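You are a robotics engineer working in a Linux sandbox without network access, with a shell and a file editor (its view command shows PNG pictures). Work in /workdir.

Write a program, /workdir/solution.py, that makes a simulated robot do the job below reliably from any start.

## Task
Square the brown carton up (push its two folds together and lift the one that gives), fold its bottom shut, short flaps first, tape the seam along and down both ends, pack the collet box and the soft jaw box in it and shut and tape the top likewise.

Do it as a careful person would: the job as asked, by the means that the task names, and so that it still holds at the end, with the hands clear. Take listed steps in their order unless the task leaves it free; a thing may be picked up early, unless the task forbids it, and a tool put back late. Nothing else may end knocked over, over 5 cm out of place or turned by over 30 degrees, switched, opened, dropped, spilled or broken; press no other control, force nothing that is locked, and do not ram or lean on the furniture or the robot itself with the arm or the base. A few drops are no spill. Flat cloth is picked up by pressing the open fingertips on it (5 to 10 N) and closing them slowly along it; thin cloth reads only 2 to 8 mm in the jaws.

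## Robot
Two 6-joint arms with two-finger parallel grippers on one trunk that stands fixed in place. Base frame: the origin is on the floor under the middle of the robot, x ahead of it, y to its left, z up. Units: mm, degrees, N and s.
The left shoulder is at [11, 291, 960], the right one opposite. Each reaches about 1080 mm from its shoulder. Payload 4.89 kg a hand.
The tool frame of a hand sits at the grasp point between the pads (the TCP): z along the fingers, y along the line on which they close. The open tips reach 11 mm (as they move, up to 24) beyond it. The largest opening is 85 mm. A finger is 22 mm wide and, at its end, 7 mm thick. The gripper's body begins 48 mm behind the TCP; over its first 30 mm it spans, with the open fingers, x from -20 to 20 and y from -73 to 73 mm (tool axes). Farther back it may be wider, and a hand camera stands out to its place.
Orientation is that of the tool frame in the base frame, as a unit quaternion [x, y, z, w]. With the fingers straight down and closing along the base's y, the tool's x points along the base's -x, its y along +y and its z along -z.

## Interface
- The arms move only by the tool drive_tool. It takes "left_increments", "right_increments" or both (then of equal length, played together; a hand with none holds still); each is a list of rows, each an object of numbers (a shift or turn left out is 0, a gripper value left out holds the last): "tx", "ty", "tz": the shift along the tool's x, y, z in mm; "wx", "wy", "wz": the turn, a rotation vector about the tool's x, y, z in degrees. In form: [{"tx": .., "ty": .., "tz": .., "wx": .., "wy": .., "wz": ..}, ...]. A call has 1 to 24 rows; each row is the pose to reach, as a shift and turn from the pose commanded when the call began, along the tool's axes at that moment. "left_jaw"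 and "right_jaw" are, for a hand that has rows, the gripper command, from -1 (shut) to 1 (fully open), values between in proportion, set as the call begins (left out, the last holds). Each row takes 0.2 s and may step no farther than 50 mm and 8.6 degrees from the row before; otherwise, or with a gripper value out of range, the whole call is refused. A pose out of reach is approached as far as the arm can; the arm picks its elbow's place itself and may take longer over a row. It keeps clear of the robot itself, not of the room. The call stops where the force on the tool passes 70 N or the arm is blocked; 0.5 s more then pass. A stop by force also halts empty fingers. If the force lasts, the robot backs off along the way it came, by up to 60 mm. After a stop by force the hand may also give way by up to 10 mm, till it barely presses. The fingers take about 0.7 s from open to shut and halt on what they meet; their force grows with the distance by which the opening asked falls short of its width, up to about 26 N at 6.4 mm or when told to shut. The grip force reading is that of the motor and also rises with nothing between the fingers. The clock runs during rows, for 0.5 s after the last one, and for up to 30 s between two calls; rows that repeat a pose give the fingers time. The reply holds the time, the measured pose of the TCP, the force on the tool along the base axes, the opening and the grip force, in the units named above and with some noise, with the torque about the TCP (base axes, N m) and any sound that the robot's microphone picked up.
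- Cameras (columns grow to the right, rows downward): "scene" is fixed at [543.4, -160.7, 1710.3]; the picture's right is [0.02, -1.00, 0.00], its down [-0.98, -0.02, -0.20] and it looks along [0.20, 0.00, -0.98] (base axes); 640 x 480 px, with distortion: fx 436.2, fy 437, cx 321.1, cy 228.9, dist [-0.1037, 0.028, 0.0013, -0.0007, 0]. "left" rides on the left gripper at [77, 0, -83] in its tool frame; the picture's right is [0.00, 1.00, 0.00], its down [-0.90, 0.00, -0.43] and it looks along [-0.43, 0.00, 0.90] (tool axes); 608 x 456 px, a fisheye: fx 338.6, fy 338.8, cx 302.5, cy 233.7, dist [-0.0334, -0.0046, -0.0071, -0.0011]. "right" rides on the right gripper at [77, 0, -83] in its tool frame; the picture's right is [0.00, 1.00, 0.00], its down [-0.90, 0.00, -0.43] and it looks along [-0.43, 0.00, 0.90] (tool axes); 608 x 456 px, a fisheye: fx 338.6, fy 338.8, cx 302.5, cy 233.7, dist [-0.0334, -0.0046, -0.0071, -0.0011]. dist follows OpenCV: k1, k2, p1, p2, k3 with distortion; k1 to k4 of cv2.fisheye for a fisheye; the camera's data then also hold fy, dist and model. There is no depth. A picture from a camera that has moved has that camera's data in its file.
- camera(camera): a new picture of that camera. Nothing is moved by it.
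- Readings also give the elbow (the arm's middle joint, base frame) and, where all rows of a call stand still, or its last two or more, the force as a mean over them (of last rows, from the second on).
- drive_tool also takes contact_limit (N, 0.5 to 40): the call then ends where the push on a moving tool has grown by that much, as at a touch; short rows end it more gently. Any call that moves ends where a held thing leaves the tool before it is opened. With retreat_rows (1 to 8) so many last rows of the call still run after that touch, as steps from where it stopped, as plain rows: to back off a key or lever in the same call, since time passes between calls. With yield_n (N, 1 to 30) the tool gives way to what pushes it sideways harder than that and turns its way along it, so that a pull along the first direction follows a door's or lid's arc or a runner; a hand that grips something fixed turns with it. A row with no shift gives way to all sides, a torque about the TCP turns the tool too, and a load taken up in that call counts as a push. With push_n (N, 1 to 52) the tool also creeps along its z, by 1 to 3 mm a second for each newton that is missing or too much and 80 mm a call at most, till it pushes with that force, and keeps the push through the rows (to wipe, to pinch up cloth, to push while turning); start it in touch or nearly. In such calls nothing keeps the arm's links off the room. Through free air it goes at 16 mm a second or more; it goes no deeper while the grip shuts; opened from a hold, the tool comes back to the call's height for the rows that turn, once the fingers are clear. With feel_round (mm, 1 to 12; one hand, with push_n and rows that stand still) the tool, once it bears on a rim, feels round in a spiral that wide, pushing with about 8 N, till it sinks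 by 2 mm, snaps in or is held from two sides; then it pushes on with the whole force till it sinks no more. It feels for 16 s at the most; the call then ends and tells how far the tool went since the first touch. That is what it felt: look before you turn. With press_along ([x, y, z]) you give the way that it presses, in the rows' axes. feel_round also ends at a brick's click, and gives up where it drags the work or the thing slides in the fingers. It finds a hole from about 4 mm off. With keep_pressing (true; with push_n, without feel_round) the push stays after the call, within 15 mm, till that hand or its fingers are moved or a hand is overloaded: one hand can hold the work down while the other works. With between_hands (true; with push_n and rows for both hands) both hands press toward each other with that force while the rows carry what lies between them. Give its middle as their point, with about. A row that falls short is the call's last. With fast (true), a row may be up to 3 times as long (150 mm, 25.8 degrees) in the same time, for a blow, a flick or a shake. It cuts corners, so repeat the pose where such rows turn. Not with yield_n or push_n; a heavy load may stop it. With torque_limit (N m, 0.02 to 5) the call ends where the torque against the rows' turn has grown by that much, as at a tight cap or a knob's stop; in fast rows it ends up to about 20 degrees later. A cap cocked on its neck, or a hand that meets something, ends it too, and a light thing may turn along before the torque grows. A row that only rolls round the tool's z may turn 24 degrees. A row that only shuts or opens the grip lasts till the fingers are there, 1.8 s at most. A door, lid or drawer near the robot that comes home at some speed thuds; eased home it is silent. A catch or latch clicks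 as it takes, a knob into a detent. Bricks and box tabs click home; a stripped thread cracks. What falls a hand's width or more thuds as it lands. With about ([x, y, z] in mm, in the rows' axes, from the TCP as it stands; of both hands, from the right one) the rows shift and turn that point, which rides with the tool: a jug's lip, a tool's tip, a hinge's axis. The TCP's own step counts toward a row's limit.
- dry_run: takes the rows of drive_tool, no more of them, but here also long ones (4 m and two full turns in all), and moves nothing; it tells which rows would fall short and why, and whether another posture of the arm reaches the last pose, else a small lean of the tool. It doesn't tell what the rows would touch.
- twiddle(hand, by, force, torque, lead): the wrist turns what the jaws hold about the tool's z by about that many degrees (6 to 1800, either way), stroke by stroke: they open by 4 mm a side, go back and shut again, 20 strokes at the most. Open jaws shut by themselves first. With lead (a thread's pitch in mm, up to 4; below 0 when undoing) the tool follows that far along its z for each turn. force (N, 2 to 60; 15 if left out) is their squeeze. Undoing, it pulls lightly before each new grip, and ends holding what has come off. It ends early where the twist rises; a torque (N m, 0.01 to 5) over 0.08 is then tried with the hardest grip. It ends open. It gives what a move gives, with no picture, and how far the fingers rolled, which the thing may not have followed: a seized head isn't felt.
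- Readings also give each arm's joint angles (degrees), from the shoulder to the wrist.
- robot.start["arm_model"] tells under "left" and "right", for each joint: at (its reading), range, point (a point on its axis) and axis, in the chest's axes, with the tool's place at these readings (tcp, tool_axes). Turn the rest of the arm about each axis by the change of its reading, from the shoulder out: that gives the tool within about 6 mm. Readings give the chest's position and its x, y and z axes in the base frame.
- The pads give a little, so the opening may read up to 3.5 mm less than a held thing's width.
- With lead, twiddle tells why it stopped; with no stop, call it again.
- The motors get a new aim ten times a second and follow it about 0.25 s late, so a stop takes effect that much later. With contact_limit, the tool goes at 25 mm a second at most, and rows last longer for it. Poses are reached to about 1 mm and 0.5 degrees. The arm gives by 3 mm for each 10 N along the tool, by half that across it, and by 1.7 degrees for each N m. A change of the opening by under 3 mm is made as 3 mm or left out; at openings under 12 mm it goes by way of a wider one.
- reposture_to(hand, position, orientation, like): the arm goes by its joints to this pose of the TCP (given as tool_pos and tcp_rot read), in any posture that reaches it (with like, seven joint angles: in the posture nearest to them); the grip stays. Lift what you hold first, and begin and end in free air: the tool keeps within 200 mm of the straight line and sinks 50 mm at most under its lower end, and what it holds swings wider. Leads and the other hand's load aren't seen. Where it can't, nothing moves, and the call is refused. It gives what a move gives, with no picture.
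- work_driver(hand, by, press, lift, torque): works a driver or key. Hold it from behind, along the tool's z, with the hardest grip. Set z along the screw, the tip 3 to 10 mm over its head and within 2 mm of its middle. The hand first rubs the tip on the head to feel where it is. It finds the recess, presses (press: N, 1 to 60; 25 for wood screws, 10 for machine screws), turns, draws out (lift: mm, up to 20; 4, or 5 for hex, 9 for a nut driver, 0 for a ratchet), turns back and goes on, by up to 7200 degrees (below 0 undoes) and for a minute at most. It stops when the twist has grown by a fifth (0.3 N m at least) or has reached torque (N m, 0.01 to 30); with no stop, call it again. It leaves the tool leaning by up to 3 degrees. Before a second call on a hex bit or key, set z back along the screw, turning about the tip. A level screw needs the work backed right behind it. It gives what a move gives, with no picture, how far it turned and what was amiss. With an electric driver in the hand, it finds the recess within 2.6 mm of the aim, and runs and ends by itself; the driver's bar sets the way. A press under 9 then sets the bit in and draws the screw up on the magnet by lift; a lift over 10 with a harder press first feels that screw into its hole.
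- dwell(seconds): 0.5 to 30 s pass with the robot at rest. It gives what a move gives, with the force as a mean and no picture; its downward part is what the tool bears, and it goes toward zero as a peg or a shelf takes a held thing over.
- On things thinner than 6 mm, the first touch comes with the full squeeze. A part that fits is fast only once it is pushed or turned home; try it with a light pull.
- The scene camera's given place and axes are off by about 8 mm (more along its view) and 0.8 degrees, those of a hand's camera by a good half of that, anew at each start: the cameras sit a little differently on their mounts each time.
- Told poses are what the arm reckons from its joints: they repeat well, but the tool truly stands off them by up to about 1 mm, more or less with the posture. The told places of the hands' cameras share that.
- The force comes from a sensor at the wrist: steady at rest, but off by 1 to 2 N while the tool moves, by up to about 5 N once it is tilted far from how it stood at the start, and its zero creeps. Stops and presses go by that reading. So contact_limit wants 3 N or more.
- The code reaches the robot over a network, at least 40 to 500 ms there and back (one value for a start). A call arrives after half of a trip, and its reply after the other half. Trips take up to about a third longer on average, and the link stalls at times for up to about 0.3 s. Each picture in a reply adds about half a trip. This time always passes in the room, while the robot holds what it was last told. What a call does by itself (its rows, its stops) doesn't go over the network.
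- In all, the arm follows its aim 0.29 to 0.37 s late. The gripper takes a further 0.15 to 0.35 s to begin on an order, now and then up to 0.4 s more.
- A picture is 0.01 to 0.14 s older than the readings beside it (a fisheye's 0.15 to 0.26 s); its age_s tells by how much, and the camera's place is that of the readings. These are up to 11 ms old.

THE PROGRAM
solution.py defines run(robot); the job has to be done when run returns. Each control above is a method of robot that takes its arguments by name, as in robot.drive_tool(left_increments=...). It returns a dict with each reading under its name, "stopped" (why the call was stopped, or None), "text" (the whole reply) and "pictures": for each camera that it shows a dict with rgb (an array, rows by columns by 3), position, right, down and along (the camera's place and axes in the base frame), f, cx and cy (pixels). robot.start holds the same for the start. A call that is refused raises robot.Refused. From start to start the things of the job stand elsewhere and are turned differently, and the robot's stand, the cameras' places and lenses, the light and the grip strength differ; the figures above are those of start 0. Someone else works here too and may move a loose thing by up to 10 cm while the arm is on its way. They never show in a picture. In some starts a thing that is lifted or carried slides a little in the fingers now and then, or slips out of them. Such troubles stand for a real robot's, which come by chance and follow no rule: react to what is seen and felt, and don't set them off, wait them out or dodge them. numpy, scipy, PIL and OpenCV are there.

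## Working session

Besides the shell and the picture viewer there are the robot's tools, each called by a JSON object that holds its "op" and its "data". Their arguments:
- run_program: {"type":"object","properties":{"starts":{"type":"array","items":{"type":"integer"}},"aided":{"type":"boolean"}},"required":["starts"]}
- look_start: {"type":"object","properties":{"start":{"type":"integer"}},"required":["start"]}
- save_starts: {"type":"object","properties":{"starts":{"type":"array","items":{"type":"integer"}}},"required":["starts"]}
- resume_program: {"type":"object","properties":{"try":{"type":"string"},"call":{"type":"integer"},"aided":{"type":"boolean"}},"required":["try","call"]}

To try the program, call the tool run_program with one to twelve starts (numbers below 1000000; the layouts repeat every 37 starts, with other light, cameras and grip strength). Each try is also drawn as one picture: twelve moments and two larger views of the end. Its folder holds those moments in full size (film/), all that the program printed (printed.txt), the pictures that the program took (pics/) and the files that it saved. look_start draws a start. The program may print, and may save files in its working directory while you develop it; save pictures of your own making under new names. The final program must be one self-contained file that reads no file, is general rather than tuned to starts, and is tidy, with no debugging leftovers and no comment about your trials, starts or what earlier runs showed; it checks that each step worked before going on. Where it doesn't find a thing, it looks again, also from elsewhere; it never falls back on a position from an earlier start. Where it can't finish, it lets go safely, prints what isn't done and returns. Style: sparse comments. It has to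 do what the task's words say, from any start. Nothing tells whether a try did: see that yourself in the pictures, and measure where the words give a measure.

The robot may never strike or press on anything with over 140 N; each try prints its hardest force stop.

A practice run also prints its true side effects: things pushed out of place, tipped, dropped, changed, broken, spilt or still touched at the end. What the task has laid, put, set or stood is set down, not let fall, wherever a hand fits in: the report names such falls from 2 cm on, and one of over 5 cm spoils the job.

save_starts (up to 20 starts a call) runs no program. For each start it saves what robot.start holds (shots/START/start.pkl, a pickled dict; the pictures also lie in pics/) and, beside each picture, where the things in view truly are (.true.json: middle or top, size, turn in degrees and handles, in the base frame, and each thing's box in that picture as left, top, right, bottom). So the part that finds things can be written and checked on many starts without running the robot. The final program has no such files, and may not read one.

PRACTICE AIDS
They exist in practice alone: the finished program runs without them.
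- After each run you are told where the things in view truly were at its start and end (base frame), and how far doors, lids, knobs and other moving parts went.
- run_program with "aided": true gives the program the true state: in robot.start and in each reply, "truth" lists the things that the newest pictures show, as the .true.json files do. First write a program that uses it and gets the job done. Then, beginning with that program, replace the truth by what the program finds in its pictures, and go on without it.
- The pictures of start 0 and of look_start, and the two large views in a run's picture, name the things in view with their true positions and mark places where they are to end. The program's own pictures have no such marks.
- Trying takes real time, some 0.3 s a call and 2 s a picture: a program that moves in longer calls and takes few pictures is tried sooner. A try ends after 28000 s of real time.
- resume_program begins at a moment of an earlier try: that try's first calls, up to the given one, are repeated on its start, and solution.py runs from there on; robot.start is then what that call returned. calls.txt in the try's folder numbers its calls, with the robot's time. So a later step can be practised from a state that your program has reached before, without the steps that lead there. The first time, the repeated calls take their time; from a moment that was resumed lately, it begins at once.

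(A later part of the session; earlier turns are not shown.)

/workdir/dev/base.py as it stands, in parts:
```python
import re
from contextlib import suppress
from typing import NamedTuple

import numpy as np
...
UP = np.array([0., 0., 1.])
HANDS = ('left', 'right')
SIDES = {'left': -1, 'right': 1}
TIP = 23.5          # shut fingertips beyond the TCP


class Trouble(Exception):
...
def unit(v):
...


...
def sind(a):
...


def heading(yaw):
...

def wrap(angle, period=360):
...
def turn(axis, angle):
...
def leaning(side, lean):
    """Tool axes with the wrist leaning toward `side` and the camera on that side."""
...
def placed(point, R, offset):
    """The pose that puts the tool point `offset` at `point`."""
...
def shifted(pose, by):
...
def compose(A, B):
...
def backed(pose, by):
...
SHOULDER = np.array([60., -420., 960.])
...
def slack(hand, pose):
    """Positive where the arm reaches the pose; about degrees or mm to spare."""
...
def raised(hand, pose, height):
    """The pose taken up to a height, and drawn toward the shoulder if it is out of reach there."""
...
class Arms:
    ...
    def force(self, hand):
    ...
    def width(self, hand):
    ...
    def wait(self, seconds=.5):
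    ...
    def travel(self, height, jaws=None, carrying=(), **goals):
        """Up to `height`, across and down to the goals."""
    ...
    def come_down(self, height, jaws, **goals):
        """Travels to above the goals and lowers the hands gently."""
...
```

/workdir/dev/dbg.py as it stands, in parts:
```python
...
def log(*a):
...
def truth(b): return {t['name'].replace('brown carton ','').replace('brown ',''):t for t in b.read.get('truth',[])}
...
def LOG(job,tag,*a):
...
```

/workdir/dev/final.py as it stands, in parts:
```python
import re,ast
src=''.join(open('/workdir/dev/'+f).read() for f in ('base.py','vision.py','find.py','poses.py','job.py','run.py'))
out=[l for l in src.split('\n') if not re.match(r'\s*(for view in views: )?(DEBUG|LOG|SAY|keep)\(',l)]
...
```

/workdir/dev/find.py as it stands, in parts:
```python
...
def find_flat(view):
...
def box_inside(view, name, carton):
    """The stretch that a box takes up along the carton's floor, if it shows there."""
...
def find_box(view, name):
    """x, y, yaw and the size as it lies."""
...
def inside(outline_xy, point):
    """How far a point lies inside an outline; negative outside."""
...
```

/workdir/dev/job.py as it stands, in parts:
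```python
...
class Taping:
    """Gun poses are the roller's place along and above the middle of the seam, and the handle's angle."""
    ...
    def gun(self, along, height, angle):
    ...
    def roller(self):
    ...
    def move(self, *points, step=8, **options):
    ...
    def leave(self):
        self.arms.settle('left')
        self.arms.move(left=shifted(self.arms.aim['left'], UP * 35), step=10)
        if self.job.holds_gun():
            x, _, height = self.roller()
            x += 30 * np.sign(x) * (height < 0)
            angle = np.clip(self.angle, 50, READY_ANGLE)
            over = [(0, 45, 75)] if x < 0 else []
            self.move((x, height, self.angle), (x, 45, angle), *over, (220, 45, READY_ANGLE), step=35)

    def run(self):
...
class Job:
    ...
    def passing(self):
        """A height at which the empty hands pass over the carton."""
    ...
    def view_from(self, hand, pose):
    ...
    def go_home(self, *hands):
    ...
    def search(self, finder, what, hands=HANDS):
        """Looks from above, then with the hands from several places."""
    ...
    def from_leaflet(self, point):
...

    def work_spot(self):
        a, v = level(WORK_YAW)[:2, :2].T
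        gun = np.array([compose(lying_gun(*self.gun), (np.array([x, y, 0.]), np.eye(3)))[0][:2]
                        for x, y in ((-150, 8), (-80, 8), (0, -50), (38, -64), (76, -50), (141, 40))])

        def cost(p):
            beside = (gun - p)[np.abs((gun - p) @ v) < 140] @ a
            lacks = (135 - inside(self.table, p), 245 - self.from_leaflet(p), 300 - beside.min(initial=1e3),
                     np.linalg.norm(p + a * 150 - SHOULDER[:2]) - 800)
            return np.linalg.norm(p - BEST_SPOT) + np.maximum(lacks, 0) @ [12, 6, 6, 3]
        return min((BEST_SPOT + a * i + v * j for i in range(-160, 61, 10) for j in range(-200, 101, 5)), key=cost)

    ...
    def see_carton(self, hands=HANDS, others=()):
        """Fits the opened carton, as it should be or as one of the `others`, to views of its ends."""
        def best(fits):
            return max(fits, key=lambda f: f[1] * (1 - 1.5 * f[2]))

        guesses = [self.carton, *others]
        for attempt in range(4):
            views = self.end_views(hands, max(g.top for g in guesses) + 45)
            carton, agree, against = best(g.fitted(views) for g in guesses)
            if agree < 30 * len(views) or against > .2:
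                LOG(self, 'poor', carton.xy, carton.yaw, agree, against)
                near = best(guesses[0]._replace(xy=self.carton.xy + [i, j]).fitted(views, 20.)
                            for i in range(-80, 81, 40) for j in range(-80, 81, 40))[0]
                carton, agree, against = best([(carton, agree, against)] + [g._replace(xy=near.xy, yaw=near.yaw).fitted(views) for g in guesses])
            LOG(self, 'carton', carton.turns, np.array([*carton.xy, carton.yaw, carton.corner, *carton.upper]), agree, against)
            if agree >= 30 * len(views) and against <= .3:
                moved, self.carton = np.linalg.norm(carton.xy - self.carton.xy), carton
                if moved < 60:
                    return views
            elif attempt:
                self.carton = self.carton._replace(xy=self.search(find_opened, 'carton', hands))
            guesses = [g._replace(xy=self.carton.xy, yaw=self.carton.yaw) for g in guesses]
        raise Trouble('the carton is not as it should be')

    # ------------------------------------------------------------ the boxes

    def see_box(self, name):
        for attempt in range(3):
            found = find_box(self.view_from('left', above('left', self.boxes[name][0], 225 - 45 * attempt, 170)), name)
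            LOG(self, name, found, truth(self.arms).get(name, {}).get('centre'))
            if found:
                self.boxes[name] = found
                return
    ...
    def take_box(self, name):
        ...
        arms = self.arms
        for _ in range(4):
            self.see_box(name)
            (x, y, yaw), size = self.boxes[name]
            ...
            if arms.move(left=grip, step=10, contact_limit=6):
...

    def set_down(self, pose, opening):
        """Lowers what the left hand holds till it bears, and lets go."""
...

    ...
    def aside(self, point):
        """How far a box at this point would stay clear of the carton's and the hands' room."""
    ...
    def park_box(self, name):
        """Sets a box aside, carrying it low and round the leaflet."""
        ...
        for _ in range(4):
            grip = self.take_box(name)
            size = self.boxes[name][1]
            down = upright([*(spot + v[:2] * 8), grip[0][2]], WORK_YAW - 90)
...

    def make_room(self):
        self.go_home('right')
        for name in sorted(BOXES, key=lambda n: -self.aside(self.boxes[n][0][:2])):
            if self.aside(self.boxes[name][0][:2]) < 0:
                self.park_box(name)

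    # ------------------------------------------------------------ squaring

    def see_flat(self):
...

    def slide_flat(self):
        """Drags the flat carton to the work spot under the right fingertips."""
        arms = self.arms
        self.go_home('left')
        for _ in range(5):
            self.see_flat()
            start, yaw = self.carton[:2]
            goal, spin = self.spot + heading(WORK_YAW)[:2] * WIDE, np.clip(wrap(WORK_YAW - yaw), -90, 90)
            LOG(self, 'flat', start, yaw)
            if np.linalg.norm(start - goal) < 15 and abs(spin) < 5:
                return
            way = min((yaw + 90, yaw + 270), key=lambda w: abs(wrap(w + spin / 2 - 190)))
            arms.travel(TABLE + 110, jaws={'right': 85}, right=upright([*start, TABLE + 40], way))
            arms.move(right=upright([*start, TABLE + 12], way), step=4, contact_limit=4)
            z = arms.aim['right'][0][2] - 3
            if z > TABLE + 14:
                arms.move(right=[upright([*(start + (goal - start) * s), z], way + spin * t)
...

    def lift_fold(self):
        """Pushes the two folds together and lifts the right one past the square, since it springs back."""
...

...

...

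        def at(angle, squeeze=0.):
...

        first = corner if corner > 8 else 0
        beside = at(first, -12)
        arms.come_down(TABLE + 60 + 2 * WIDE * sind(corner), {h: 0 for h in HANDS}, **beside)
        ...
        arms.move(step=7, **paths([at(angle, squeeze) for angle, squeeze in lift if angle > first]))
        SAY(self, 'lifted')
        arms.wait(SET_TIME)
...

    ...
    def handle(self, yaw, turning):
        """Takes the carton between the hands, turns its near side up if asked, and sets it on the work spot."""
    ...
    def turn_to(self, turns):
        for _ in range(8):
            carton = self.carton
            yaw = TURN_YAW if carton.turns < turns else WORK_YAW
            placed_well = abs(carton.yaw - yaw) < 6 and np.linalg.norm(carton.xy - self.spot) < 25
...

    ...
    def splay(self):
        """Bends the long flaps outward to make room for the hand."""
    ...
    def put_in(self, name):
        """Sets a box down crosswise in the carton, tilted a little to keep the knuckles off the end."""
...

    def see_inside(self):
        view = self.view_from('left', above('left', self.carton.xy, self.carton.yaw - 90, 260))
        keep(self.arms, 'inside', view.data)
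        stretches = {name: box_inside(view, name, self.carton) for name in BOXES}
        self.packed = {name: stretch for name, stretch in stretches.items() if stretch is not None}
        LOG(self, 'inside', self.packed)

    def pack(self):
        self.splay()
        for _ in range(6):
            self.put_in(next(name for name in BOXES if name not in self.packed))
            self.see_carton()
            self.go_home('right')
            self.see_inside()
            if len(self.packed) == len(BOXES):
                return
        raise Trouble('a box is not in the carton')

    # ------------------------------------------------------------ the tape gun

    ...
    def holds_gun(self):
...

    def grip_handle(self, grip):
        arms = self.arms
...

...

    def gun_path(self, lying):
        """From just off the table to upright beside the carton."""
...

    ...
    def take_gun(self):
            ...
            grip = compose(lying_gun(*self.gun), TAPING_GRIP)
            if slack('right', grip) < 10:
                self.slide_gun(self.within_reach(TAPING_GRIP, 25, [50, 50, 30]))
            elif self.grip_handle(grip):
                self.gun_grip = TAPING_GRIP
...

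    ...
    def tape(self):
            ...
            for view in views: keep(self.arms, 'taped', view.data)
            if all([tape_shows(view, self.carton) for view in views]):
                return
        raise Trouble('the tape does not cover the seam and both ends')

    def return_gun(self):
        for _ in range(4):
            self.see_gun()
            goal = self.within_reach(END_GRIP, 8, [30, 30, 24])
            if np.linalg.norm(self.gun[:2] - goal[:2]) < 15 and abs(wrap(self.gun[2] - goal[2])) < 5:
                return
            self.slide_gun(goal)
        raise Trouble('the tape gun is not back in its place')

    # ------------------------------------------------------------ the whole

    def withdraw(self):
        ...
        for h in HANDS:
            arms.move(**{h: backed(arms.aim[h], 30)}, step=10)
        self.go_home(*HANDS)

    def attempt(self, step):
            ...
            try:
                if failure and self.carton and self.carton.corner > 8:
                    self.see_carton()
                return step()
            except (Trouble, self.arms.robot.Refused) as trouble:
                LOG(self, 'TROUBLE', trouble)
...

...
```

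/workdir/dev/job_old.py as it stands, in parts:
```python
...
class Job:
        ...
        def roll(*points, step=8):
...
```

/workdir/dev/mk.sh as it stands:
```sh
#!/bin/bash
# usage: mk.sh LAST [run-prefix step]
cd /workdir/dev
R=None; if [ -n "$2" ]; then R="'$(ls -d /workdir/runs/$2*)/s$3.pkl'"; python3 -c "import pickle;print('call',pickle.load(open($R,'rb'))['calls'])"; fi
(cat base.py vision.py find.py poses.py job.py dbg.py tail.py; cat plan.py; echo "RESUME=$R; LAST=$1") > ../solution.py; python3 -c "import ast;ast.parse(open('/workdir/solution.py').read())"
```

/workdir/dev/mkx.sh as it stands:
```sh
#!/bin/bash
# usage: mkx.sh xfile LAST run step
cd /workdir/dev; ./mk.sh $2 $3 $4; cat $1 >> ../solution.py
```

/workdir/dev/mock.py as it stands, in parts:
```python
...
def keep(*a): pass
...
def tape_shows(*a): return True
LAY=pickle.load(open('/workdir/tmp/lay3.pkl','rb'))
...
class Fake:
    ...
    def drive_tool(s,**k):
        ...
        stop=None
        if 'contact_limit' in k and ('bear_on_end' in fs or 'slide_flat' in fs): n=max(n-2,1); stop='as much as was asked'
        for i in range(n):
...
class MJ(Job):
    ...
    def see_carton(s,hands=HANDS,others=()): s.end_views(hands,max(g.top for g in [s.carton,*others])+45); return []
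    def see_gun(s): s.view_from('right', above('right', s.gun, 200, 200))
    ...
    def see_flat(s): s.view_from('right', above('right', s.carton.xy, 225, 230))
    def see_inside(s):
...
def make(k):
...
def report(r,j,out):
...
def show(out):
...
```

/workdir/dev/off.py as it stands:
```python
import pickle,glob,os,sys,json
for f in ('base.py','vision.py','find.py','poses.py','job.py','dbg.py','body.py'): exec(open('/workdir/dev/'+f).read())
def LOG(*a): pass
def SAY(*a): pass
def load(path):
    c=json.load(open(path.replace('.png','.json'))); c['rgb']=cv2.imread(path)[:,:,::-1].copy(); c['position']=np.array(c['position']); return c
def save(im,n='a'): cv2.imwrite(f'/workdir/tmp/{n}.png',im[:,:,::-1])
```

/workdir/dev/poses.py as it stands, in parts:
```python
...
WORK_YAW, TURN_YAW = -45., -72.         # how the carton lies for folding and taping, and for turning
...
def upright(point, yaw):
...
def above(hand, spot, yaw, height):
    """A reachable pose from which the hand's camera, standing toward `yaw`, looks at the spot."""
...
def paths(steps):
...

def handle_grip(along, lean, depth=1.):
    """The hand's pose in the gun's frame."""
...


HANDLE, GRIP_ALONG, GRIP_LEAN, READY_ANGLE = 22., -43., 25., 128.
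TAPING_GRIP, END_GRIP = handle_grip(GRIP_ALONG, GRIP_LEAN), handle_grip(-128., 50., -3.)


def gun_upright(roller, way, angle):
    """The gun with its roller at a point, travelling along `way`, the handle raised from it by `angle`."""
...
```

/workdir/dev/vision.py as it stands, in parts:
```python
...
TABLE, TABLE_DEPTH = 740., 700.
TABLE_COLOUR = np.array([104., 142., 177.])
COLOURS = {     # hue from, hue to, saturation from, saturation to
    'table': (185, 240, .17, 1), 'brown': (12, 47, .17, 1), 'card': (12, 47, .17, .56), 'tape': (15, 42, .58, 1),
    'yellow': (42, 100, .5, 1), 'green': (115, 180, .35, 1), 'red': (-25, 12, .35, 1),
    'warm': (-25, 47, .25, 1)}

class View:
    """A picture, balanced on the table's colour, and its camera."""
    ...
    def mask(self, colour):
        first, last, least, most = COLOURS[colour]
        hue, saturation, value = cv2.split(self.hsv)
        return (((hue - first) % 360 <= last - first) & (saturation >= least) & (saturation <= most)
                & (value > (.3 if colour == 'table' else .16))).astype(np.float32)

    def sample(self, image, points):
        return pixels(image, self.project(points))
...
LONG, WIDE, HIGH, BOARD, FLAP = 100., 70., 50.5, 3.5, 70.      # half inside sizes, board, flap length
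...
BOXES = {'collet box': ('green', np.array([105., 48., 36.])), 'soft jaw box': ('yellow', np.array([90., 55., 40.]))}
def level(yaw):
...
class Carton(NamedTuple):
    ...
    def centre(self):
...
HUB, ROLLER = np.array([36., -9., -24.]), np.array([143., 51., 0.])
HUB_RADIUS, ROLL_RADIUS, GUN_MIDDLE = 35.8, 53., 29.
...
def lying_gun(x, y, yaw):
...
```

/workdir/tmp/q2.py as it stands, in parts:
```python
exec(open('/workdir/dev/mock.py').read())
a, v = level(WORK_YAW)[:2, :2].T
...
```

View /workdir/tmp/a.png

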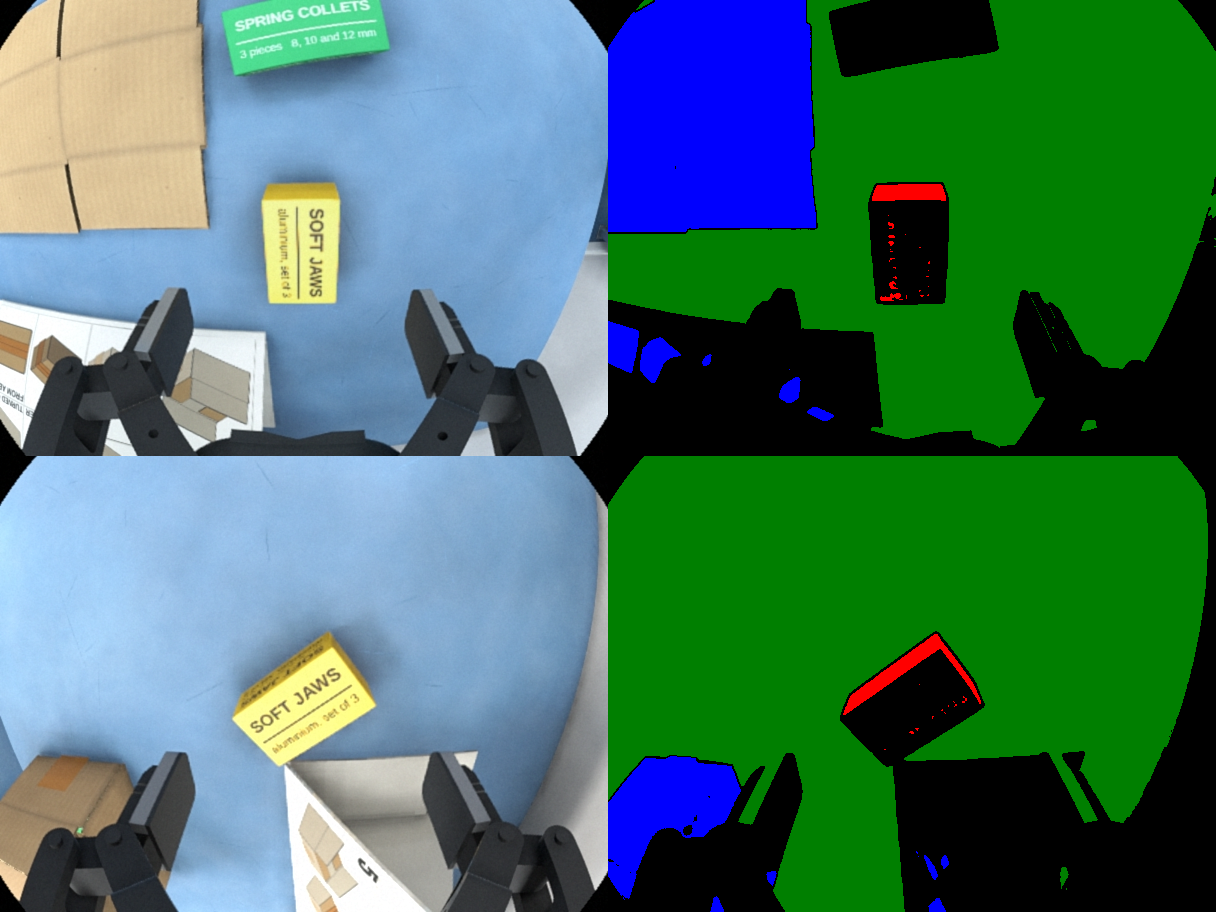

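```bash
cd /workdir; ls runs/045_start137/pics/*.png | tail -16 | xargs -n1 basename | tr '\n' ' '
```

```text
433_right.png 442_right.png 451_right.png 454_left.png 470_right.png 475_right.png 492_left.png 493_right.png 503_left.png 504_right.png 507_left.png 508_right.png 511_right.png 519_left.png 520_right.png 524_right.png 
```

```bash
cd /workdir; python3 tmp/ov.py 045_start137 9 503,504 "(90,90,90,90)"
```

```text
Carton(xy=array([ 624.3, -105. ]), yaw=np.float64(-46.02584859783028), turns=3, corner=np.float64(92.00408366447319), upper=(np.float64(90.96062146833063), np.float64(89.93316365296837), np.float64(88.694167168446), np.float64(89.94762436445968)), lower=(np.float64(66.83004027562872), np.float64(90.05995637665623), np.float64(85.38360095816334), np.float64(89.74029354307928))) 76 0.3027522935752041
```

View /workdir/tmp/a.png

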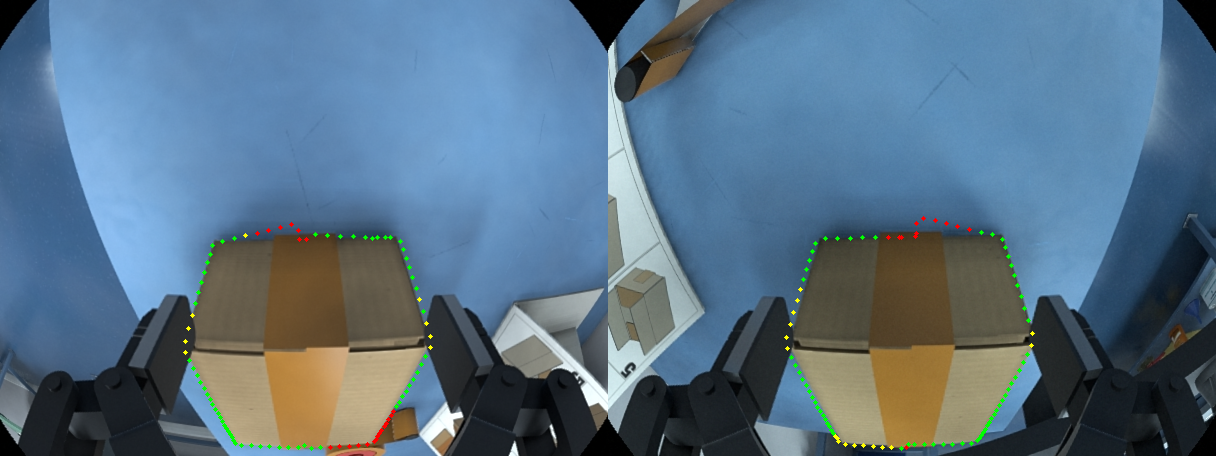

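```bash
cd /workdir/dev; cp job.py job_045.py; python3 - <<'E'
import re
def sub(f,a,b,n=1):
    s=open(f).read(); assert s.count(a)>=1,(f,a); s=s.replace(a,b) if n==0 else s.replace(a,b,n); open(f,'w').write(s)
# colours
sub('vision.py','''COLOURS = {     # hue from, hue to, saturation from, saturation to
    'table': (185, 240, .17, 1), 'brown': (12, 47, .17, 1), 'card': (12, 47, .17, .56), 'tape': (15, 42, .58, 1),
    'yellow': (42, 100, .5, 1), 'green': (115, 180, .35, 1), 'red': (-25, 12, .35, 1),
    'warm': (-25, 47, .25, 1)}''','''COLOURS = {     # ranges of hue from, hue to, saturation from, saturation to
    'table': [(185, 240, .17, 1)], 'card': [(12, 50, .17, .56)], 'brown': [(12, 45, .17, 1), (45, 50, .17, .5)],
    'yellow': [(42, 100, .5, 1), (52, 100, .22, 1)], 'green': [(115, 180, .25, 1)],
    'red': [(-25, 12, .35, 1)], 'warm': [(-25, 47, .25, 1)]}''')
sub('vision.py','''        first, last, least, most = COLOURS[colour]
        hue, saturation, value = cv2.split(self.hsv)
        return (((hue - first) % 360 <= last - first) & (saturation >= least) & (saturation <= most)
                & (value > (.3 if colour == 'table' else .16))).astype(np.float32)
''','''        hue, saturation, value = cv2.split(self.hsv)
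        within = [((hue - first) % 360 <= last - first) & (saturation >= least) & (saturation <= most)
                  for first, last, least, most in COLOURS[colour]]
        return (np.any(within, axis=0) & (value > (.3 if colour == 'table' else .16))).astype(np.float32)
''')
E
grep -n "'tape'" *.py | grep -v "^plan\|job_\|^e[0-9]" ; cat > ../tmp/bx.py <<'E'
exec(open('/workdir/dev/off.py').read())
import re
# every hand picture taken for a box in runs 045: is it found, and how near the logged truth
for run in ('045_start209','045_start212'):
    st=pickle.load(open(f'/workdir/runs/{run}/s1.pkl','rb'))
    for p in sorted(glob.glob(f'/workdir/runs/{run}/pics/*_left.png'))[-3:]:
        v=View('left',load(p),st['mounts']); print(run,os.path.basename(p),[find_box(v,n) for n in BOXES])
n=0;err=[]
for d in sorted(glob.glob('/workdir/shots/*')):
    S=pickle.load(open(d+'/start.pkl','rb')); T={t['name']:t for t in (lambda j: j if isinstance(j,list) else j['things'])(json.load(open(glob.glob(d+'/pics/*scene.true.json')[0])))}
    v=View('scene',S['pictures']['scene'],{c:np.zeros(6) for c in ('scene',)+HANDS})
    for name in BOXES:
        f=find_box(v,name)
        if f is not None and name in T: err.append(np.linalg.norm(f[0][:2]-T[name]['centre'][:2]))
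    n+=find_flat(v) is not None
print(n,len(err),np.sort(err)[-4:])
E
python3 ../tmp/bx.py
```

```text
ex.py:25:    print(tag,'t',b.read['clock'],'FL',M@b.force('left'),'FR',M@b.force('right'),'w',b.width('right'),angles(b)[-60:],[k for k in T if 'tape' in k and 'gun' not in k])
045_start209 083_left.png [(array([670.2,   8.4, 145.2]), array([105.,  48.,  36.])), (array([789.1, 121. ,  45. ]), array([90., 55., 40.]))]
045_start209 088_left.png [(array([670.2,   7.7, 144.8]), array([105.,  48.,  36.])), (array([788.8, 120.6,  44.8]), array([90., 55., 40.]))]
045_start209 094_left.png [(array([669.9,   7.4, 144.8]), array([105.,  48.,  36.])), (array([788.8, 121.1,  45.1]), array([90., 55., 40.]))]
045_start212 379_left.png [None, (array([746.1, 283.5,  81.4]), array([90., 55., 40.]))]
045_start212 384_left.png [None, (array([745.4, 283.7,  81.5]), array([90., 55., 40.]))]
045_start212 389_left.png [None, (array([745.6, 284.2,  81.6]), array([90., 55., 40.]))]
37 73 [20.8 21.  21.4 23.8]
```

```bash
cd /workdir/dev; cat > ed.py <<'E'
def sub(f,a,b):
    f='/workdir/dev/'+f; s=open(f).read(); assert s.count(a)==1,(f,s.count(a),a); open(f,'w').write(s.replace(a,b))
def between(f,a,b,new):
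    """replace from the start of a up to (not including) b"""
    f='/workdir/dev/'+f; s=open(f).read(); assert s.count(a)==1,(a,s.count(a)); i=s.index(a); j=s.index(b,i+1); open(f,'w').write(s[:i]+new+s[j:])
E
python3 - <<'E'
exec(open('/workdir/dev/ed.py').read())
sub('base.py','from contextlib import suppress\n','from contextlib import suppress\nfrom itertools import takewhile\n')
sub('base.py','''TIP = 23.5          # shut fingertips beyond the TCP
''','''TIP = 23.5          # shut fingertips beyond the TCP
HAND_OUTLINE = np.array([[98, 0, -105], [-56, 0, -100], [0, 73, -60], [0, -73, -60]])
''')
sub('poses.py','TAPING_GRIP, END_GRIP = handle_grip(GRIP_ALONG, GRIP_LEAN), handle_grip(-128., 50., -3.)','TAPING_GRIP = handle_grip(GRIP_ALONG, GRIP_LEAN)')
sub('poses.py','def handle_grip(along, lean, depth=1.):','def handle_grip(along, lean, depth=1.):')
sub('job.py','''    def work_spot(self):''','''    def clearance(self, point):
        """How far a point is from the leaflet and from the opened carton."""
        carton = self.carton
        if carton.corner < 8:
            return self.from_leaflet(point)
        beside = np.abs((point - carton.centre) @ level(carton.yaw)) - [LONG + 10, WIDE + 30, carton.top - carton.centre[2]]
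        return min(self.from_leaflet(point), beside.max())

    def room(self, pose):
        return min(self.clearance(point) for point in pose[0] + HAND_OUTLINE @ pose[1].T)

    def work_spot(self):''')
between('job.py','''    # ------------------------------------------------------------ the boxes''','''    def set_down(self''','''    # ------------------------------------------------------------ sliding things

    def drag(self, hand, path, height, opening):
        """Presses the fingertips on a thing and slides it along a path of x, y and turn, as far as the arm reaches."""
        arms, path = self.arms, np.array(path, float)
        path = np.vstack([np.linspace(p, q, int(np.abs((q - p) / [15, 15, 4]).max()) + 2) for p, q in zip(path, path[1:])])
        tip = np.interp(opening, (0, 60, 85), (TIP, 18.5, 11))

        def reached(side, lean):
            poses = (placed([x, y, height], leaning(heading(side + spin), lean), [11 * np.sign(lean), 0, tip]) for x, y, spin in path)
            return list(takewhile(lambda pose: slack(hand, pose) > 8, poses)), lean

        def merit(option):
            poses, lean = option
            return 25 * len(poses) - abs(lean) + min(min(slack(hand, p), 30) + 5 * min(self.room(p), 20) for p in poses[::3])

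        options = [reached(side, lean) for side in range(0, 360, 15) for lean in (0, 20, -20, 35, -35, -50)]
        poses = max((option for option in options if option[0]), key=merit, default=[None])[0]
        if poses is None:
            raise Trouble('a thing lies out of reach')
        arms.travel(self.passing(), jaws={hand: opening}, **{hand: shifted(poses[0], UP * 25)})
        touched = not arms.move(step=4, contact_limit=5, **{hand: shifted(poses[0], -UP * 8)})
        level_off = arms.aim[hand][0][2] - poses[0][0][2]
        on_it = touched and level_off < 8
        if on_it:
            arms.move(**{hand: [shifted(pose, UP * (level_off - 4)) for pose in poses]})
        SAY(self, f'dragged {on_it} off {level_off:.1f} {len(poses)}/{len(path)} z {poses[0][1][:, 2]}')
        arms.move(**{hand: shifted(arms.aim[hand], UP * 35)})
        return on_it

    # ------------------------------------------------------------ the boxes

    def loose_boxes(self):
        return [name for name in BOXES if name not in self.packed]

    def note_boxes(self, view):
        found = {name: find_box(view, name) for name in self.loose_boxes()}
        self.boxes.update({name: box for name, box in found.items() if box})
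        return found

    def see_box(self, name):
        for attempt in range(3):
            found = self.note_boxes(self.view_from('left', above('left', self.boxes[name][0], 225 - 45 * attempt, 170)))[name]
            LOG(self, name, found, truth(self.arms).get(name, {}).get('centre'))
            if found:
                return
            self.boxes[name] = self.search(lambda view: find_box(view, name), name)
        raise Trouble(f'the {name} is not seen from near')

    def free_box(self, name):
        """Slides a box away from what keeps the fingers from it."""
        pose, size = self.boxes[name]
        others = [self.boxes[other][0][:2] for other in self.loose_boxes() if other != name]

        def space(p):
            return min(self.clearance(np.array([*p, TABLE])) - 40, inside(self.table, p) - 30,
                       *(np.linalg.norm(p - other) - 70 for other in others))
        goal = max((pose[:2] + 50 * heading(way)[:2] for way in range(0, 360, 20)), key=space)
        self.drag('left', [(*pose[:2], 0), (*goal, 0)], TABLE + size[2], 20)

    def take_box(self, name):
        """Lifts a box by its middle, a little off the table. Returns the hand's pose where it took it."""
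        arms, blocked_at = self.arms, None
        for _ in range(6):
            self.see_box(name)
            (x, y, yaw), size = self.boxes[name]
            if blocked_at and np.hypot(x - blocked_at[0], y - blocked_at[1]) < 8:
                blocked_at = self.free_box(name)
                continue
            grips = [upright(np.array([x, y, TABLE + size[2] - 3]) - heading(way) * 8, way) for way in (yaw, yaw + 180)]
            grip = max(grips, key=lambda g: min(slack('left', g), 25) + min(self.room(g), 50))
            arms.travel(self.passing(), jaws={'left': size[1] + 16}, left=backed(grip, 150 if self.room(grip) < 20 else 40))
            if arms.move(left=grip, step=10, contact_limit=6):
                arms.grip(5, left=0)
                self.box_grip = grip
                arms.move(left=backed(grip, 48), step=15)
                SAY(self, f"took {arms.width('left')}")
                if abs(arms.width('left') - size[1] + 1.5) < 5:
                    return grip
                self.set_down(grip, 85)
            else:
                blocked_at = x, y
            arms.move(left=backed(arms.aim['left'], 70))
        raise Trouble(f'the {name} could not be taken')

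''')
sub('job.py',"                blocked_at = self.free_box(name)\n","                self.free_box(name)\n                blocked_at = None\n")
between('job.py','    def make_room(self):','    # ------------------------------------------------------------ squaring','''    def make_room(self):
        self.go_home(*HANDS)
        self.note_boxes(self.view('scene'))
        for name in sorted(self.loose_boxes(), key=lambda n: -self.aside(self.boxes[n][0][:2])):
            if self.aside(self.boxes[name][0][:2]) < 0:
                self.park_box(name)

''')
between('job.py','    def slide_flat(self):','    def lift_fold(self):','''    def slide_flat(self):
        """Slides the flat carton to the work spot, turning it where it has room. It lags behind the fingers' turn."""
        self.go_home('left')
        goal = self.spot + heading(WORK_YAW)[:2] * WIDE
        for _ in range(8):
            self.see_flat()
            start, spin = self.carton.xy, wrap(WORK_YAW - self.carton.yaw)
            LOG(self, 'flat', start, self.carton.yaw)
            if np.linalg.norm(start - goal) < 15 and abs(spin) < 5:
                return
            path = [(*(start + (goal - start) * s), 1.3 * spin * t) for s, t in ((0, 0), (.7, .2), (1, .6), (1, 1))]
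            if self.drag('right', path, TABLE + 2 * BOARD, 85):
                self.carton = Carton(goal, WORK_YAW)
        raise Trouble('the flat carton does not come to the work spot')

''')
between('job.py',"        first = corner if corner > 8 else 0\n","        SAY(self, 'lifted')",'''        def squeeze():
            return min(SIDES[h] * arms.force(h) @ a for h in HANDS)

        first = corner if corner > 8 else 0
        beside = at(first, -12)
        arms.come_down(TABLE + 60 + 2 * WIDE * sind(corner), {h: 0 for h in HANDS}, **beside)
        if not first:
            arms.move(step=5, **paths([at(0, -4), at(0, 19), at(0, 19)]))
            SAY(self, 'squeezed')
            gives = squeeze() > 10
            if gives:
                rise = [at(*step) for step in ((6, 19), (9, 16), (13, 11), (20, 5), (30, 2), (40, 0))]
                arms.move(step=7, **paths(rise))
                SAY(self, 'risen')
                gives = squeeze() < 22
                if not gives:
                    arms.move(step=7, **paths([at(angle) for angle in (30, 20, 10)]))
            if not gives:
                arms.move(step=8, **beside)
                return False
        arms.move(step=7, **paths([at(angle) for angle in (*range(20, 121, 10), 125) if angle > (first or 40)]))
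''')
sub('job.py',"        for _ in range(4):\n            if self.carton.corner < 8:","        for _ in range(5):\n            if self.carton.corner < 8:")
between('job.py','    def see_inside(self):','    # ------------------------------------------------------------ the tape gun','''    def see_inside(self):
        self.go_home('right')
        view = self.view_from('left', above('left', self.carton.xy, self.carton.yaw - 90, 260))
        keep(self.arms, 'inside', view.data)
        stretches = {name: box_inside(view, name, self.carton) for name in BOXES}
        self.packed = {name: stretch for name, stretch in stretches.items() if stretch is not None}
        LOG(self, 'inside', self.packed)

    def pack(self):
        self.splay()
        for _ in range(7):
            self.see_inside()
            if not self.loose_boxes():
                return
            self.put_in(self.loose_boxes()[0])
            self.see_carton()
        raise Trouble('a box is not in the carton')

''')
sub('job.py',"        self.go_home('right')\n        self.take_box(name)\n","        self.take_box(name)\n")
between('job.py','    def grip_handle(self, grip):','    def gun_path(self','''    def note_gun_home(self):
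        if self.gun_home is None:
            self.gun_home = self.gun

    def grip_handle(self, grip):
        arms = self.arms
        arms.travel(TABLE + 130, jaws={'right': 70}, right=shifted(grip, UP * 50))
        if arms.move(right=grip, step=10, contact_limit=6):
            arms.grip(5, right=0)
            if self.holds_gun():
                self.note_gun_home()
                return True
        self.leave_handle()
        return False

    def leave_handle(self):
        self.gun_grip = None
        self.arms.grip(right=70)
        self.arms.move(right=raised('right', backed(self.arms.aim['right'], 25), self.arms.aim['right'][0][2] + 70))

    def slide_gun(self, goal):
        """Slides the gun by its roll, turning it only near the goal, where it has room."""
        start, end = (compose(lying_gun(*pose), (HUB, np.eye(3)))[0][:2] for pose in (self.gun, goal))
        near = end + (start - end) * min(1, 100 / (np.linalg.norm(start - end) + 1e-9))
        if self.drag('right', [(*start, 0), (*near, 0), (*end, wrap(goal[2] - self.gun[2]))], TABLE + GUN_MIDDLE - HUB[2], 76):
            self.note_gun_home()
            self.gun = goal

    def within_reach(self):
        """The pose of the gun, near its home, where the hand reaches the handle."""
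        home = self.gun if self.gun_home is None else self.gun_home

        def cost(change):
            pose = home + change
            lacks = 25 - slack('right', compose(lying_gun(*pose), TAPING_GRIP)), 70 - inside(self.table, pose)
            return np.linalg.norm(change / [50, 50, 30]) + np.maximum(lacks, 0).sum()
        return home + min((np.array([x, y, spin], float) for x in range(-200, 1, 10) for y in (-30, 0, 30)
                           for spin in range(-40, 1, 4)), key=cost)

''')
sub('job.py',"""            if slack('right', grip) < 10:
                self.slide_gun(self.within_reach(TAPING_GRIP, 25, [50, 50, 30]))
""","""            goal = self.within_reach()
            if slack('right', grip) < 10 or not gun_near(self.gun, goal, 120, 35):
                self.slide_gun(goal)
""")
sub('job.py',"        for _ in range(8):\n            self.see_gun()\n            grip =","        for _ in range(10):\n            self.see_gun()\n            grip =")
between('job.py','    def return_gun(self):','    # ------------------------------------------------------------ the whole','''    def return_gun(self):
        for attempt in range(6):
            self.see_gun()
            if gun_near(self.gun, self.gun_home, 15 + 6 * attempt, 6 + 3 * attempt):
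                return
            self.slide_gun(self.gun_home)
        raise Trouble('the tape gun is not back in its place')

''')
sub('poses.py','def gun_upright(','''def gun_near(pose, goal, distance, angle):
    return np.linalg.norm(pose[:2] - goal[:2]) < distance and abs(wrap(pose[2] - goal[2])) < angle


def gun_upright(''')
sub('job.py',"""            if all([tape_shows(view, self.carton) for view in views]):
                return
""","""            if all([tape_shows(view, self.carton) for view in views]):
                self.carton = self.carton._replace(upper=(90, 90, 90, 90))
                return
""")
sub('job.py',"""            self.move((x, height, self.angle), (x, 45, angle), *over, (220, 45, READY_ANGLE), step=35)
""","""            way = [(x, height, self.angle), (x, 45, angle), *over, (220, 45, READY_ANGLE)]
            self.arms.move(right=[self.gun(*point) for point in way], step=45, twist=8, carrying=['right'])
""")
sub('job.py',"""                if failure and self.carton and self.carton.corner > 8:
                    self.see_carton()
""","""                if failure and self.carton and self.carton.corner > 8:
                    self.make_room()
                    self.see_carton()
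""")
sub('job.py',"against <= .3:","against <= .35:")
sub('job.py',"""            arms.move(**{h: backed(arms.aim[h], 30)}, step=10)
""","""            with suppress(Trouble):
                arms.move(**{h: backed(arms.aim[h], 30)}, step=10)
""")
E
cat > ../tmp/dr.py <<'E'
exec(open('/workdir/dev/mock.py').read())
import time
def SAY(j,t):
    if 'dragged' in t: OUT.append(t[20:])
Fake0=Fake.drive_tool
def dt(s,**k):
    r=Fake0(s,**k)
    import inspect
    if 'contact_limit' in k and 'drag' in [f.function for f in inspect.stack(0)]: r['stopped']='as much as was asked'
    return r
Fake.drive_tool=dt
out={}
for k in LAY:
    r,j=make(k); OUT=[]; j.carton=Carton(j.spot,WORK_YAW,1,90.,(50,90,50,90)); t=time.time()
    g=j.within_reach(); home=j.gun.copy()
    if slack('right',compose(lying_gun(*j.gun),TAPING_GRIP))<10:
        j.see_gun(); j.slide_gun(g); j.see_gun(); j.slide_gun(home)
    j.gun_home=home; j.gun=np.array([*(j.spot+heading(-45)[:2]*330+heading(45)[:2]*60),150.]); j.see_gun(); j.slide_gun(g)
    report(r,j,out)
    print(k,(g-home).round(),OUT,round(time.time()-t,1))
show(out)
E
python3 ../tmp/dr.py
```

```text
0 [0. 0. 0.] ['0 30/30 z [ 0.1  0.3 -0.9]'] 0.8
1 [-20.   0. -12.] ['0 7/7 z [ 0.6 -0.  -0.8]', '0 7/7 z [ 0.6 -0.  -0.8]', '0 35/38 z [ 0.1  0.6 -0.8]'] 0.9
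2 [0. 0. 0.] ['0 23/23 z [ 0.1  0.3 -0.9]'] 0.5
3 [-10.   0.  -4.] ['0 37/37 z [ 0.1  0.6 -0.8]'] 0.5
4 [0. 0. 0.] ['0 27/27 z [-0.2  0.3 -0.9]'] 0.6
5 [-10.   0. -12.] ['0 7/7 z [ 0.6 -0.  -0.8]', '0 7/7 z [ 0.6 -0.1 -0.8]', '0 35/40 z [ 0.3  0.5 -0.8]'] 0.6
7 [0. 0. 0.] ['0 31/31 z [ 0.   0.3 -0.9]'] 0.6
8 [0. 0. 0.] ['0 26/26 z [ 0.3  0.2 -0.9]'] 0.6
9 [0. 0. 0.] ['0 27/27 z [ 0.   0.3 -0.9]'] 0.6
11 [-10.   0.  -4.] ['0 5/5 z [ 0.6  0.1 -0.8]', '0 5/5 z [ 0.6 -0.  -0.8]', '0 29/29 z [ 0.   0.6 -0.8]'] 0.8
13 [-40.   0. -20.] ['0 9/9 z [ 0.6 -0.  -0.8]', '0 9/9 z [ 0.6 -0.1 -0.8]', '0 31/31 z [ 0.1  0.6 -0.8]'] 0.8
14 [-10.   0.  -8.] ['0 6/6 z [ 0.7  0.4 -0.6]', '0 5/6 z [ 0.7  0.4 -0.6]', '0 29/37 z [ 0.1  0.6 -0.8]'] 0.9
15 [0. 0. 0.] ['0 23/23 z [ 0.2  0.2 -0.9]'] 0.8Traceback (most recent call last):
  File "/workdir/dev/../tmp/dr.py", line 17, in <module>
    j.see_gun(); j.slide_gun(g); j.see_gun(); j.slide_gun(home)
                 ~~~~~~~~~~~^^^
  File "<string>", line 669, in slide_gun
  File "<string>", line 243, in drag
Trouble: a thing lies out of reach
```

```bash
cd /workdir/dev; python3 - <<'E'
exec(open('/workdir/dev/off.py').read())
for lean in (0,20,-20,35,-35,-50,-60,-70):
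    best=[]
    for side in range(-180,180,10):
        ds=[d for d in range(800,1200,5) if slack('right',placed([60+d,-420,793],leaning(heading(side),lean),[11*np.sign(lean),0,14]))>8]
        if ds: best.append((max(ds),side))
    m=max(best); print(lean,m,[s for d,s in best if d>m[0]-30])
E
```

```text
0 (910, 170) [-180, -170, -160, -150, -140, -130, -120, -110, -100, -90, -80, -70, -60, -50, -40, -30, 10, 20, 30, 40, 50, 60, 70, 80, 90, 100, 110, 120, 130, 140, 150, 160, 170]
20 (985, 170) [-180, -170, -160, -150, -140, -130, 140, 150, 160, 170]
-20 (985, 10) [-40, -30, 10, 20, 30, 40, 50]
35 (1035, -170) [-180, -170, -160, -150, -140, 150, 160, 170]
-35 (1035, 10) [-30, 10, 20, 30, 40]
-50 (1065, 10) [-30, 10, 20, 30]
-60 (1065, 20) [-30, 20, 30]
-70 (1060, 20) [20, 30]
```

```bash
cd /workdir/dev; python3 - <<'E'
exec(open('/workdir/dev/ed.py').read())
sub('poses.py','TAPING_GRIP = handle_grip(GRIP_ALONG, GRIP_LEAN)','TAPING_GRIP, END_GRIP = handle_grip(GRIP_ALONG, GRIP_LEAN), handle_grip(-128., 50., -3.)')
between('job.py','    def slide_gun(self, goal):','    def gun_path(self','''    def slide_gun(self, goal):
        """By the end of its handle, which reaches farthest; a gun that lies askew is first slid back by its roll."""
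        place, R = compose(lying_gun(*self.gun), END_GRIP)
        grips = [grip for grip in ((place, level(-skew) @ R) for skew in range(0, 41, 4)) if slack('right', grip) > 8]
        if grips and gun_near(self.gun, goal, 200, 50):
            if self.grip_handle(grips[0]):
                self.arms.move(right=compose(lying_gun(*goal), END_GRIP), step=12, twist=3)
                self.leave_handle()
                self.gun = goal
            return
        start, end = (compose(lying_gun(*pose), (HUB, np.eye(3)))[0][:2] for pose in (self.gun, goal))
        near = end + (start - end) * min(1, 100 / (np.linalg.norm(start - end) + 1e-9))
        if self.drag('right', [(*start, 0), (*near, 0), (*end, wrap(goal[2] - self.gun[2]))], TABLE + GUN_MIDDLE - HUB[2], 76):
            self.note_gun_home()
            self.gun = goal

    def within_reach(self, grip, spare, spread):
        """The pose of the gun, near its home, where the hand reaches this grip."""
        home = self.gun if self.gun_home is None else self.gun_home

        def cost(change):
            pose = home + change
            lacks = spare - slack('right', compose(lying_gun(*pose), grip)), 70 - inside(self.table, pose)
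            return np.linalg.norm(change / spread) + np.maximum(lacks, 0).sum()
        return home + min((np.array([x, y, spin], float) for x in range(-200, 1, 10) for y in (-30, 0, 30)
                           for spin in range(-40, 1, 4)), key=cost)

''')
sub('job.py',"goal = self.within_reach()","goal = self.within_reach(TAPING_GRIP, 25, [50, 50, 30])")
between('job.py','    def return_gun(self):','    # ------------------------------------------------------------ the whole','''    def return_gun(self):
        goal = self.within_reach(END_GRIP, 8, [30, 30, 24])
        for _ in range(6):
            self.see_gun()
            if gun_near(self.gun, goal, 15, 5):
                return
            self.slide_gun(goal)
        raise Trouble('the tape gun is not back in its place')

''')
sub('../tmp/dr.py',"g=j.within_reach();","g=j.within_reach(TAPING_GRIP, 25, [50, 50, 30]);")
E
python3 ../tmp/dr.py | cut -c1-200
```

```text
0 [0. 0. 0.] ['0 30/30 z [ 0.1  0.3 -0.9]'] 0.9
1 [-20.   0. -12.] ['0 35/38 z [ 0.1  0.6 -0.8]'] 1.2
2 [0. 0. 0.] ['0 23/23 z [ 0.1  0.3 -0.9]'] 0.8
3 [-10.   0.  -4.] ['0 37/37 z [ 0.1  0.6 -0.8]'] 0.7
4 [0. 0. 0.] ['0 27/27 z [-0.2  0.3 -0.9]'] 0.9
5 [-10.   0. -12.] ['0 35/40 z [ 0.3  0.5 -0.8]'] 1.0
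7 [0. 0. 0.] ['0 31/31 z [ 0.   0.3 -0.9]'] 0.8
8 [0. 0. 0.] ['0 26/26 z [ 0.3  0.2 -0.9]'] 0.5
9 [0. 0. 0.] ['0 27/27 z [ 0.   0.3 -0.9]'] 0.4
11 [-10.   0.  -4.] ['0 29/29 z [ 0.   0.6 -0.8]'] 0.6
13 [-40.   0. -20.] ['0 31/31 z [ 0.1  0.6 -0.8]'] 0.8
14 [-10.   0.  -8.] ['0 29/37 z [ 0.1  0.6 -0.8]'] 0.9
15 [0. 0. 0.] ['0 23/23 z [ 0.2  0.2 -0.9]'] 0.7
16 [-40.   0. -12.] ['0 29/39 z [ 0.3  0.5 -0.8]'] 0.6
17 [0. 0. 0.] ['0 27/27 z [-0.1  0.3 -0.9]'] 0.5
18 [-40.   0. -12.] ['0 34/45 z [ 0.3  0.5 -0.8]'] 0.8
19 [-80.  30.   0.] ['0 24/24 z [ 0. -0. -1.]'] 0.7
20 [0. 0. 0.] ['0 29/29 z [ 0.1  0.3 -0.9]'] 0.6
21 [-40.   0. -28.] ['0 31/42 z [ 0.3  0.5 -0.8]'] 0.6
22 [-10.   0.  -8.] ['0 29/29 z [ 0.1  0.6 -0.8]'] 0.6
23 [-30.   0. -12.] ['0 30/38 z [ 0.1  0.6 -0.8]'] 0.6
24 [-40.   0. -24.] ['0 31/38 z [ 0.1  0.6 -0.8]'] 0.6
25 [-10.   0.  -4.] ['0 33/33 z [ 0.3  0.5 -0.8]'] 0.6
26 [0. 0. 0.] ['0 32/32 z [ 0.1  0.3 -0.9]'] 0.6
27 [-40.   0. -24.] ['0 29/36 z [ 0.1  0.6 -0.8]'] 0.6
28 [-10.   0.  -4.] ['0 27/27 z [ 0.1  0.3 -0.9]'] 0.6
29 [0. 0. 0.] ['0 31/36 z [ 0.1  0.6 -0.8]'] 0.4
30 [-10.   0.  -8.] ['0 34/35 z [ 0.1  0.6 -0.8]'] 0.6
31 [-30.   0. -28.] ['0 40/40 z [ 0.3  0.5 -0.8]'] 0.7
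32 [-60.   0. -12.] ['0 30/42 z [ 0.3  0.5 -0.8]'] 0.6
33 [-10.   0.  -8.] ['0 29/40 z [ 0.3  0.5 -0.8]'] 0.6
34 [-10.   0.  -4.] ['0 29/41 z [ 0.3  0.5 -0.8]'] 0.3
35 [-10.   0.  -4.] ['0 30/30 z [ 0.1  0.6 -0.8]'] 0.4
36 [-50.   0. -36.] ['0 31/37 z [ 0.1  0.6 -0.8]'] 0.6
see_gun/view_from {'sR': (-61, 31, None)}
slide_gun/drag {'sR': (0, 11, None)}
slide_gun {'sR': (-77, 31, None)}
slide_gun/leave_handle/leave_handle {'sR': (-82, 31, None)}
```

```bash
cd /workdir/dev; python3 - <<'E'
exec(open('/workdir/dev/ed.py').read())
sub('job.py',"""        near = end + (start""","""        end = SHOULDER[:2] + unit(end - SHOULDER[:2]) * min(np.linalg.norm(end - SHOULDER[:2]), 960)
        near = end + (start""")
E
cat > x6.py <<'E'

def gun_truth(self):
    t=truth(self.arms).get('red tape gun',{}); a,v=level(WORK_YAW)[:,:2].T
    if not t: return 'unseen'
    c=np.array(t['centre'])-[*self.carton.xy,TABLE]
    return f"u {c@a:.0f} v {c@v:.0f} z {c[2]:.0f} yaw {t['yaw']} tilt {t.get('tilt')}"
def drops(self):
    arms=self.arms
    while FRACS:
        self.take_gun(); f=FRACS.pop(0)
        T=Taping(self); way=[T.gun(*p) for p in [(-148,-45,56),(-148,45,56),(0,45,75),(220,45,READY_ANGLE)]]
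        lying=compose(lying_gun(*self.gun),self.gun_grip)
        if f<1: arms.move(right=way[::-1],step=45,twist=8)
        else: way=self.gun_path(lying)[::-1]+[shifted(lying,UP*40)]
        rows=arms.rows({'right':way},45 if f<1 else 35,8)['right']; k=max(int(len(rows)*(f%1)),1)
        arms.move(right=rows[:k],step=50,twist=8.5); at=T.roller()
        arms.move(right=rows[k:k+6] or rows[-1],step=50,twist=8.5,jaws={'right':OPEN},carrying=['right']); arms.wait(1.5)
        self.gun_grip=None; arms.grip(right=70); arms.move(right=shifted(backed(arms.aim['right'],25),UP*70))
        self.go_home(*HANDS); self.view('scene')
        log('DROP',f,at,'->',gun_truth(self)); print('DROP',f,at,'->',gun_truth(self))
        self.see_carton()
    self.return_gun()
Job.turn_over=Job.finish=drops
E
cp x6.py ../tmp/x.py; echo "FRACS=[1.1,1.3,1.5,.9,1.2,.75,.6,.45,.3]; OPEN=34" >> ../tmp/x.py; ./mkx.sh ../tmp/x.py 7 045_start204 6
```

```text
call 193
```

{"op": "resume_program", "data": {"try": "045_start204", "call": 193, "aided": true}}

```text
start 204: the program ran to its end; ended at 652 s after 119 calls; force stops 0; side effects: none; picture: runs/046_start204/film.png
truly, at the start (base frame, mm): brown carton middle [699.0, -109.0, 742.0], turned -67.0 degrees; collet box middle [488.0, 60.0, 758.0], turned -138.0 degrees; brown carton inside top [658.0, -127.0, 813.0], turned -67.0 degrees; soft jaw box middle [664.0, 155.0, 760.0], turned -66.0 degrees; brown carton back bottom flap middle [676.0, -272.0, 751.0], turned to 0.0 degrees (shut 90.0, open 0.0); brown carton back wall middle [755.0, -237.0, 751.0], turned to 178.0 degrees (shut 90.0, open 0.0); brown carton back top flap middle [834.0, -203.0, 751.0], turned to 0.0 degrees (shut 90.0, open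 0.0); brown carton front bottom flap middle [620.0, -143.0, 742.0], turned to 0.0 degrees (shut 90.0, open 0.0); brown carton left bottom flap middle [612.0, -114.0, 748.0], turned to 0.0 degrees (shut 90.0, open 0.0); brown carton left wall middle [687.0, -81.0, 748.0], turned to 2.0 degrees (shut 90.0, open 0.0); brown carton front top flap middle [778.0, -75.0, 742.0], turned to 0.0 degrees (shut 90.0, open 0.0); brown carton left top flap middle [763.0, -48.0, 748.0], turned to 0.0 degrees (shut 90.0, open 0.0); red tape gun middle [953.0, -328.0, 769.0], turned 67.0 degrees
truly, at the end (base frame, mm): brown carton middle [591.0, -168.0, 861.0], turned -36.0 degrees; collet box middle [552.0, 197.0, 758.0], turned 45.0 degrees; brown carton inside top [633.0, -110.0, 906.0], turned -36.0 degrees; soft jaw box middle [679.0, 175.0, 760.0], turned 45.0 degrees; brown carton front bottom flap middle [612.0, -139.0, 912.0], turned to 90.3 degrees (shut 90.0, open 0.0)
truly, parts that move: brown carton back bottom flap turns from 90 (shut) to 0 (open) degrees: 0 at the start, 0 to 90.4 on the way, 90.3 at the end; brown carton back wall turns from 90 (shut) to 0 (open) degrees: 178 at the start, 45 to 178 on the way, 91.8 at the end; brown carton back top flap turns from 90 (shut) to 0 (open) degrees: 0 at the start, -0.1 to 1.3 on the way, 0.7 at the end; brown carton front bottom flap turns from 90 (shut) to 0 (open) degrees: 0 at the start, 0 to 90.4 on the way, 90.3 at the end; brown carton left bottom flap turns from 90 (shut) to 0 (open) degrees: 0 at the start, 0 to 152.1 on the way, 91 at the end; brown carton left wall turns from 90 (shut) to 0 (open) degrees: 2 at the start, 2 to 135 on the way, 88.2 at the end; brown carton front top flap turns from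 90 (shut) to 0 (open) degrees: 0 at the start, 0 to 1.9 on the way, 0.9 at the end; brown carton left top flap turns from 90 (shut) to 0 (open) degrees: 0 at the start, 0 to 0 on the way, 0 at the end
DROP 1.1 [202.9 -23.2 -17.9] -> unseen
TROUBLE 530.5 the tape gun is not in sight
TROUBLE 587.9 the tape gun is not in sight
TROUBLE 645.1 the tape gun is not in sight
GAVE UP in turn_over the tape gun is not in sight
```

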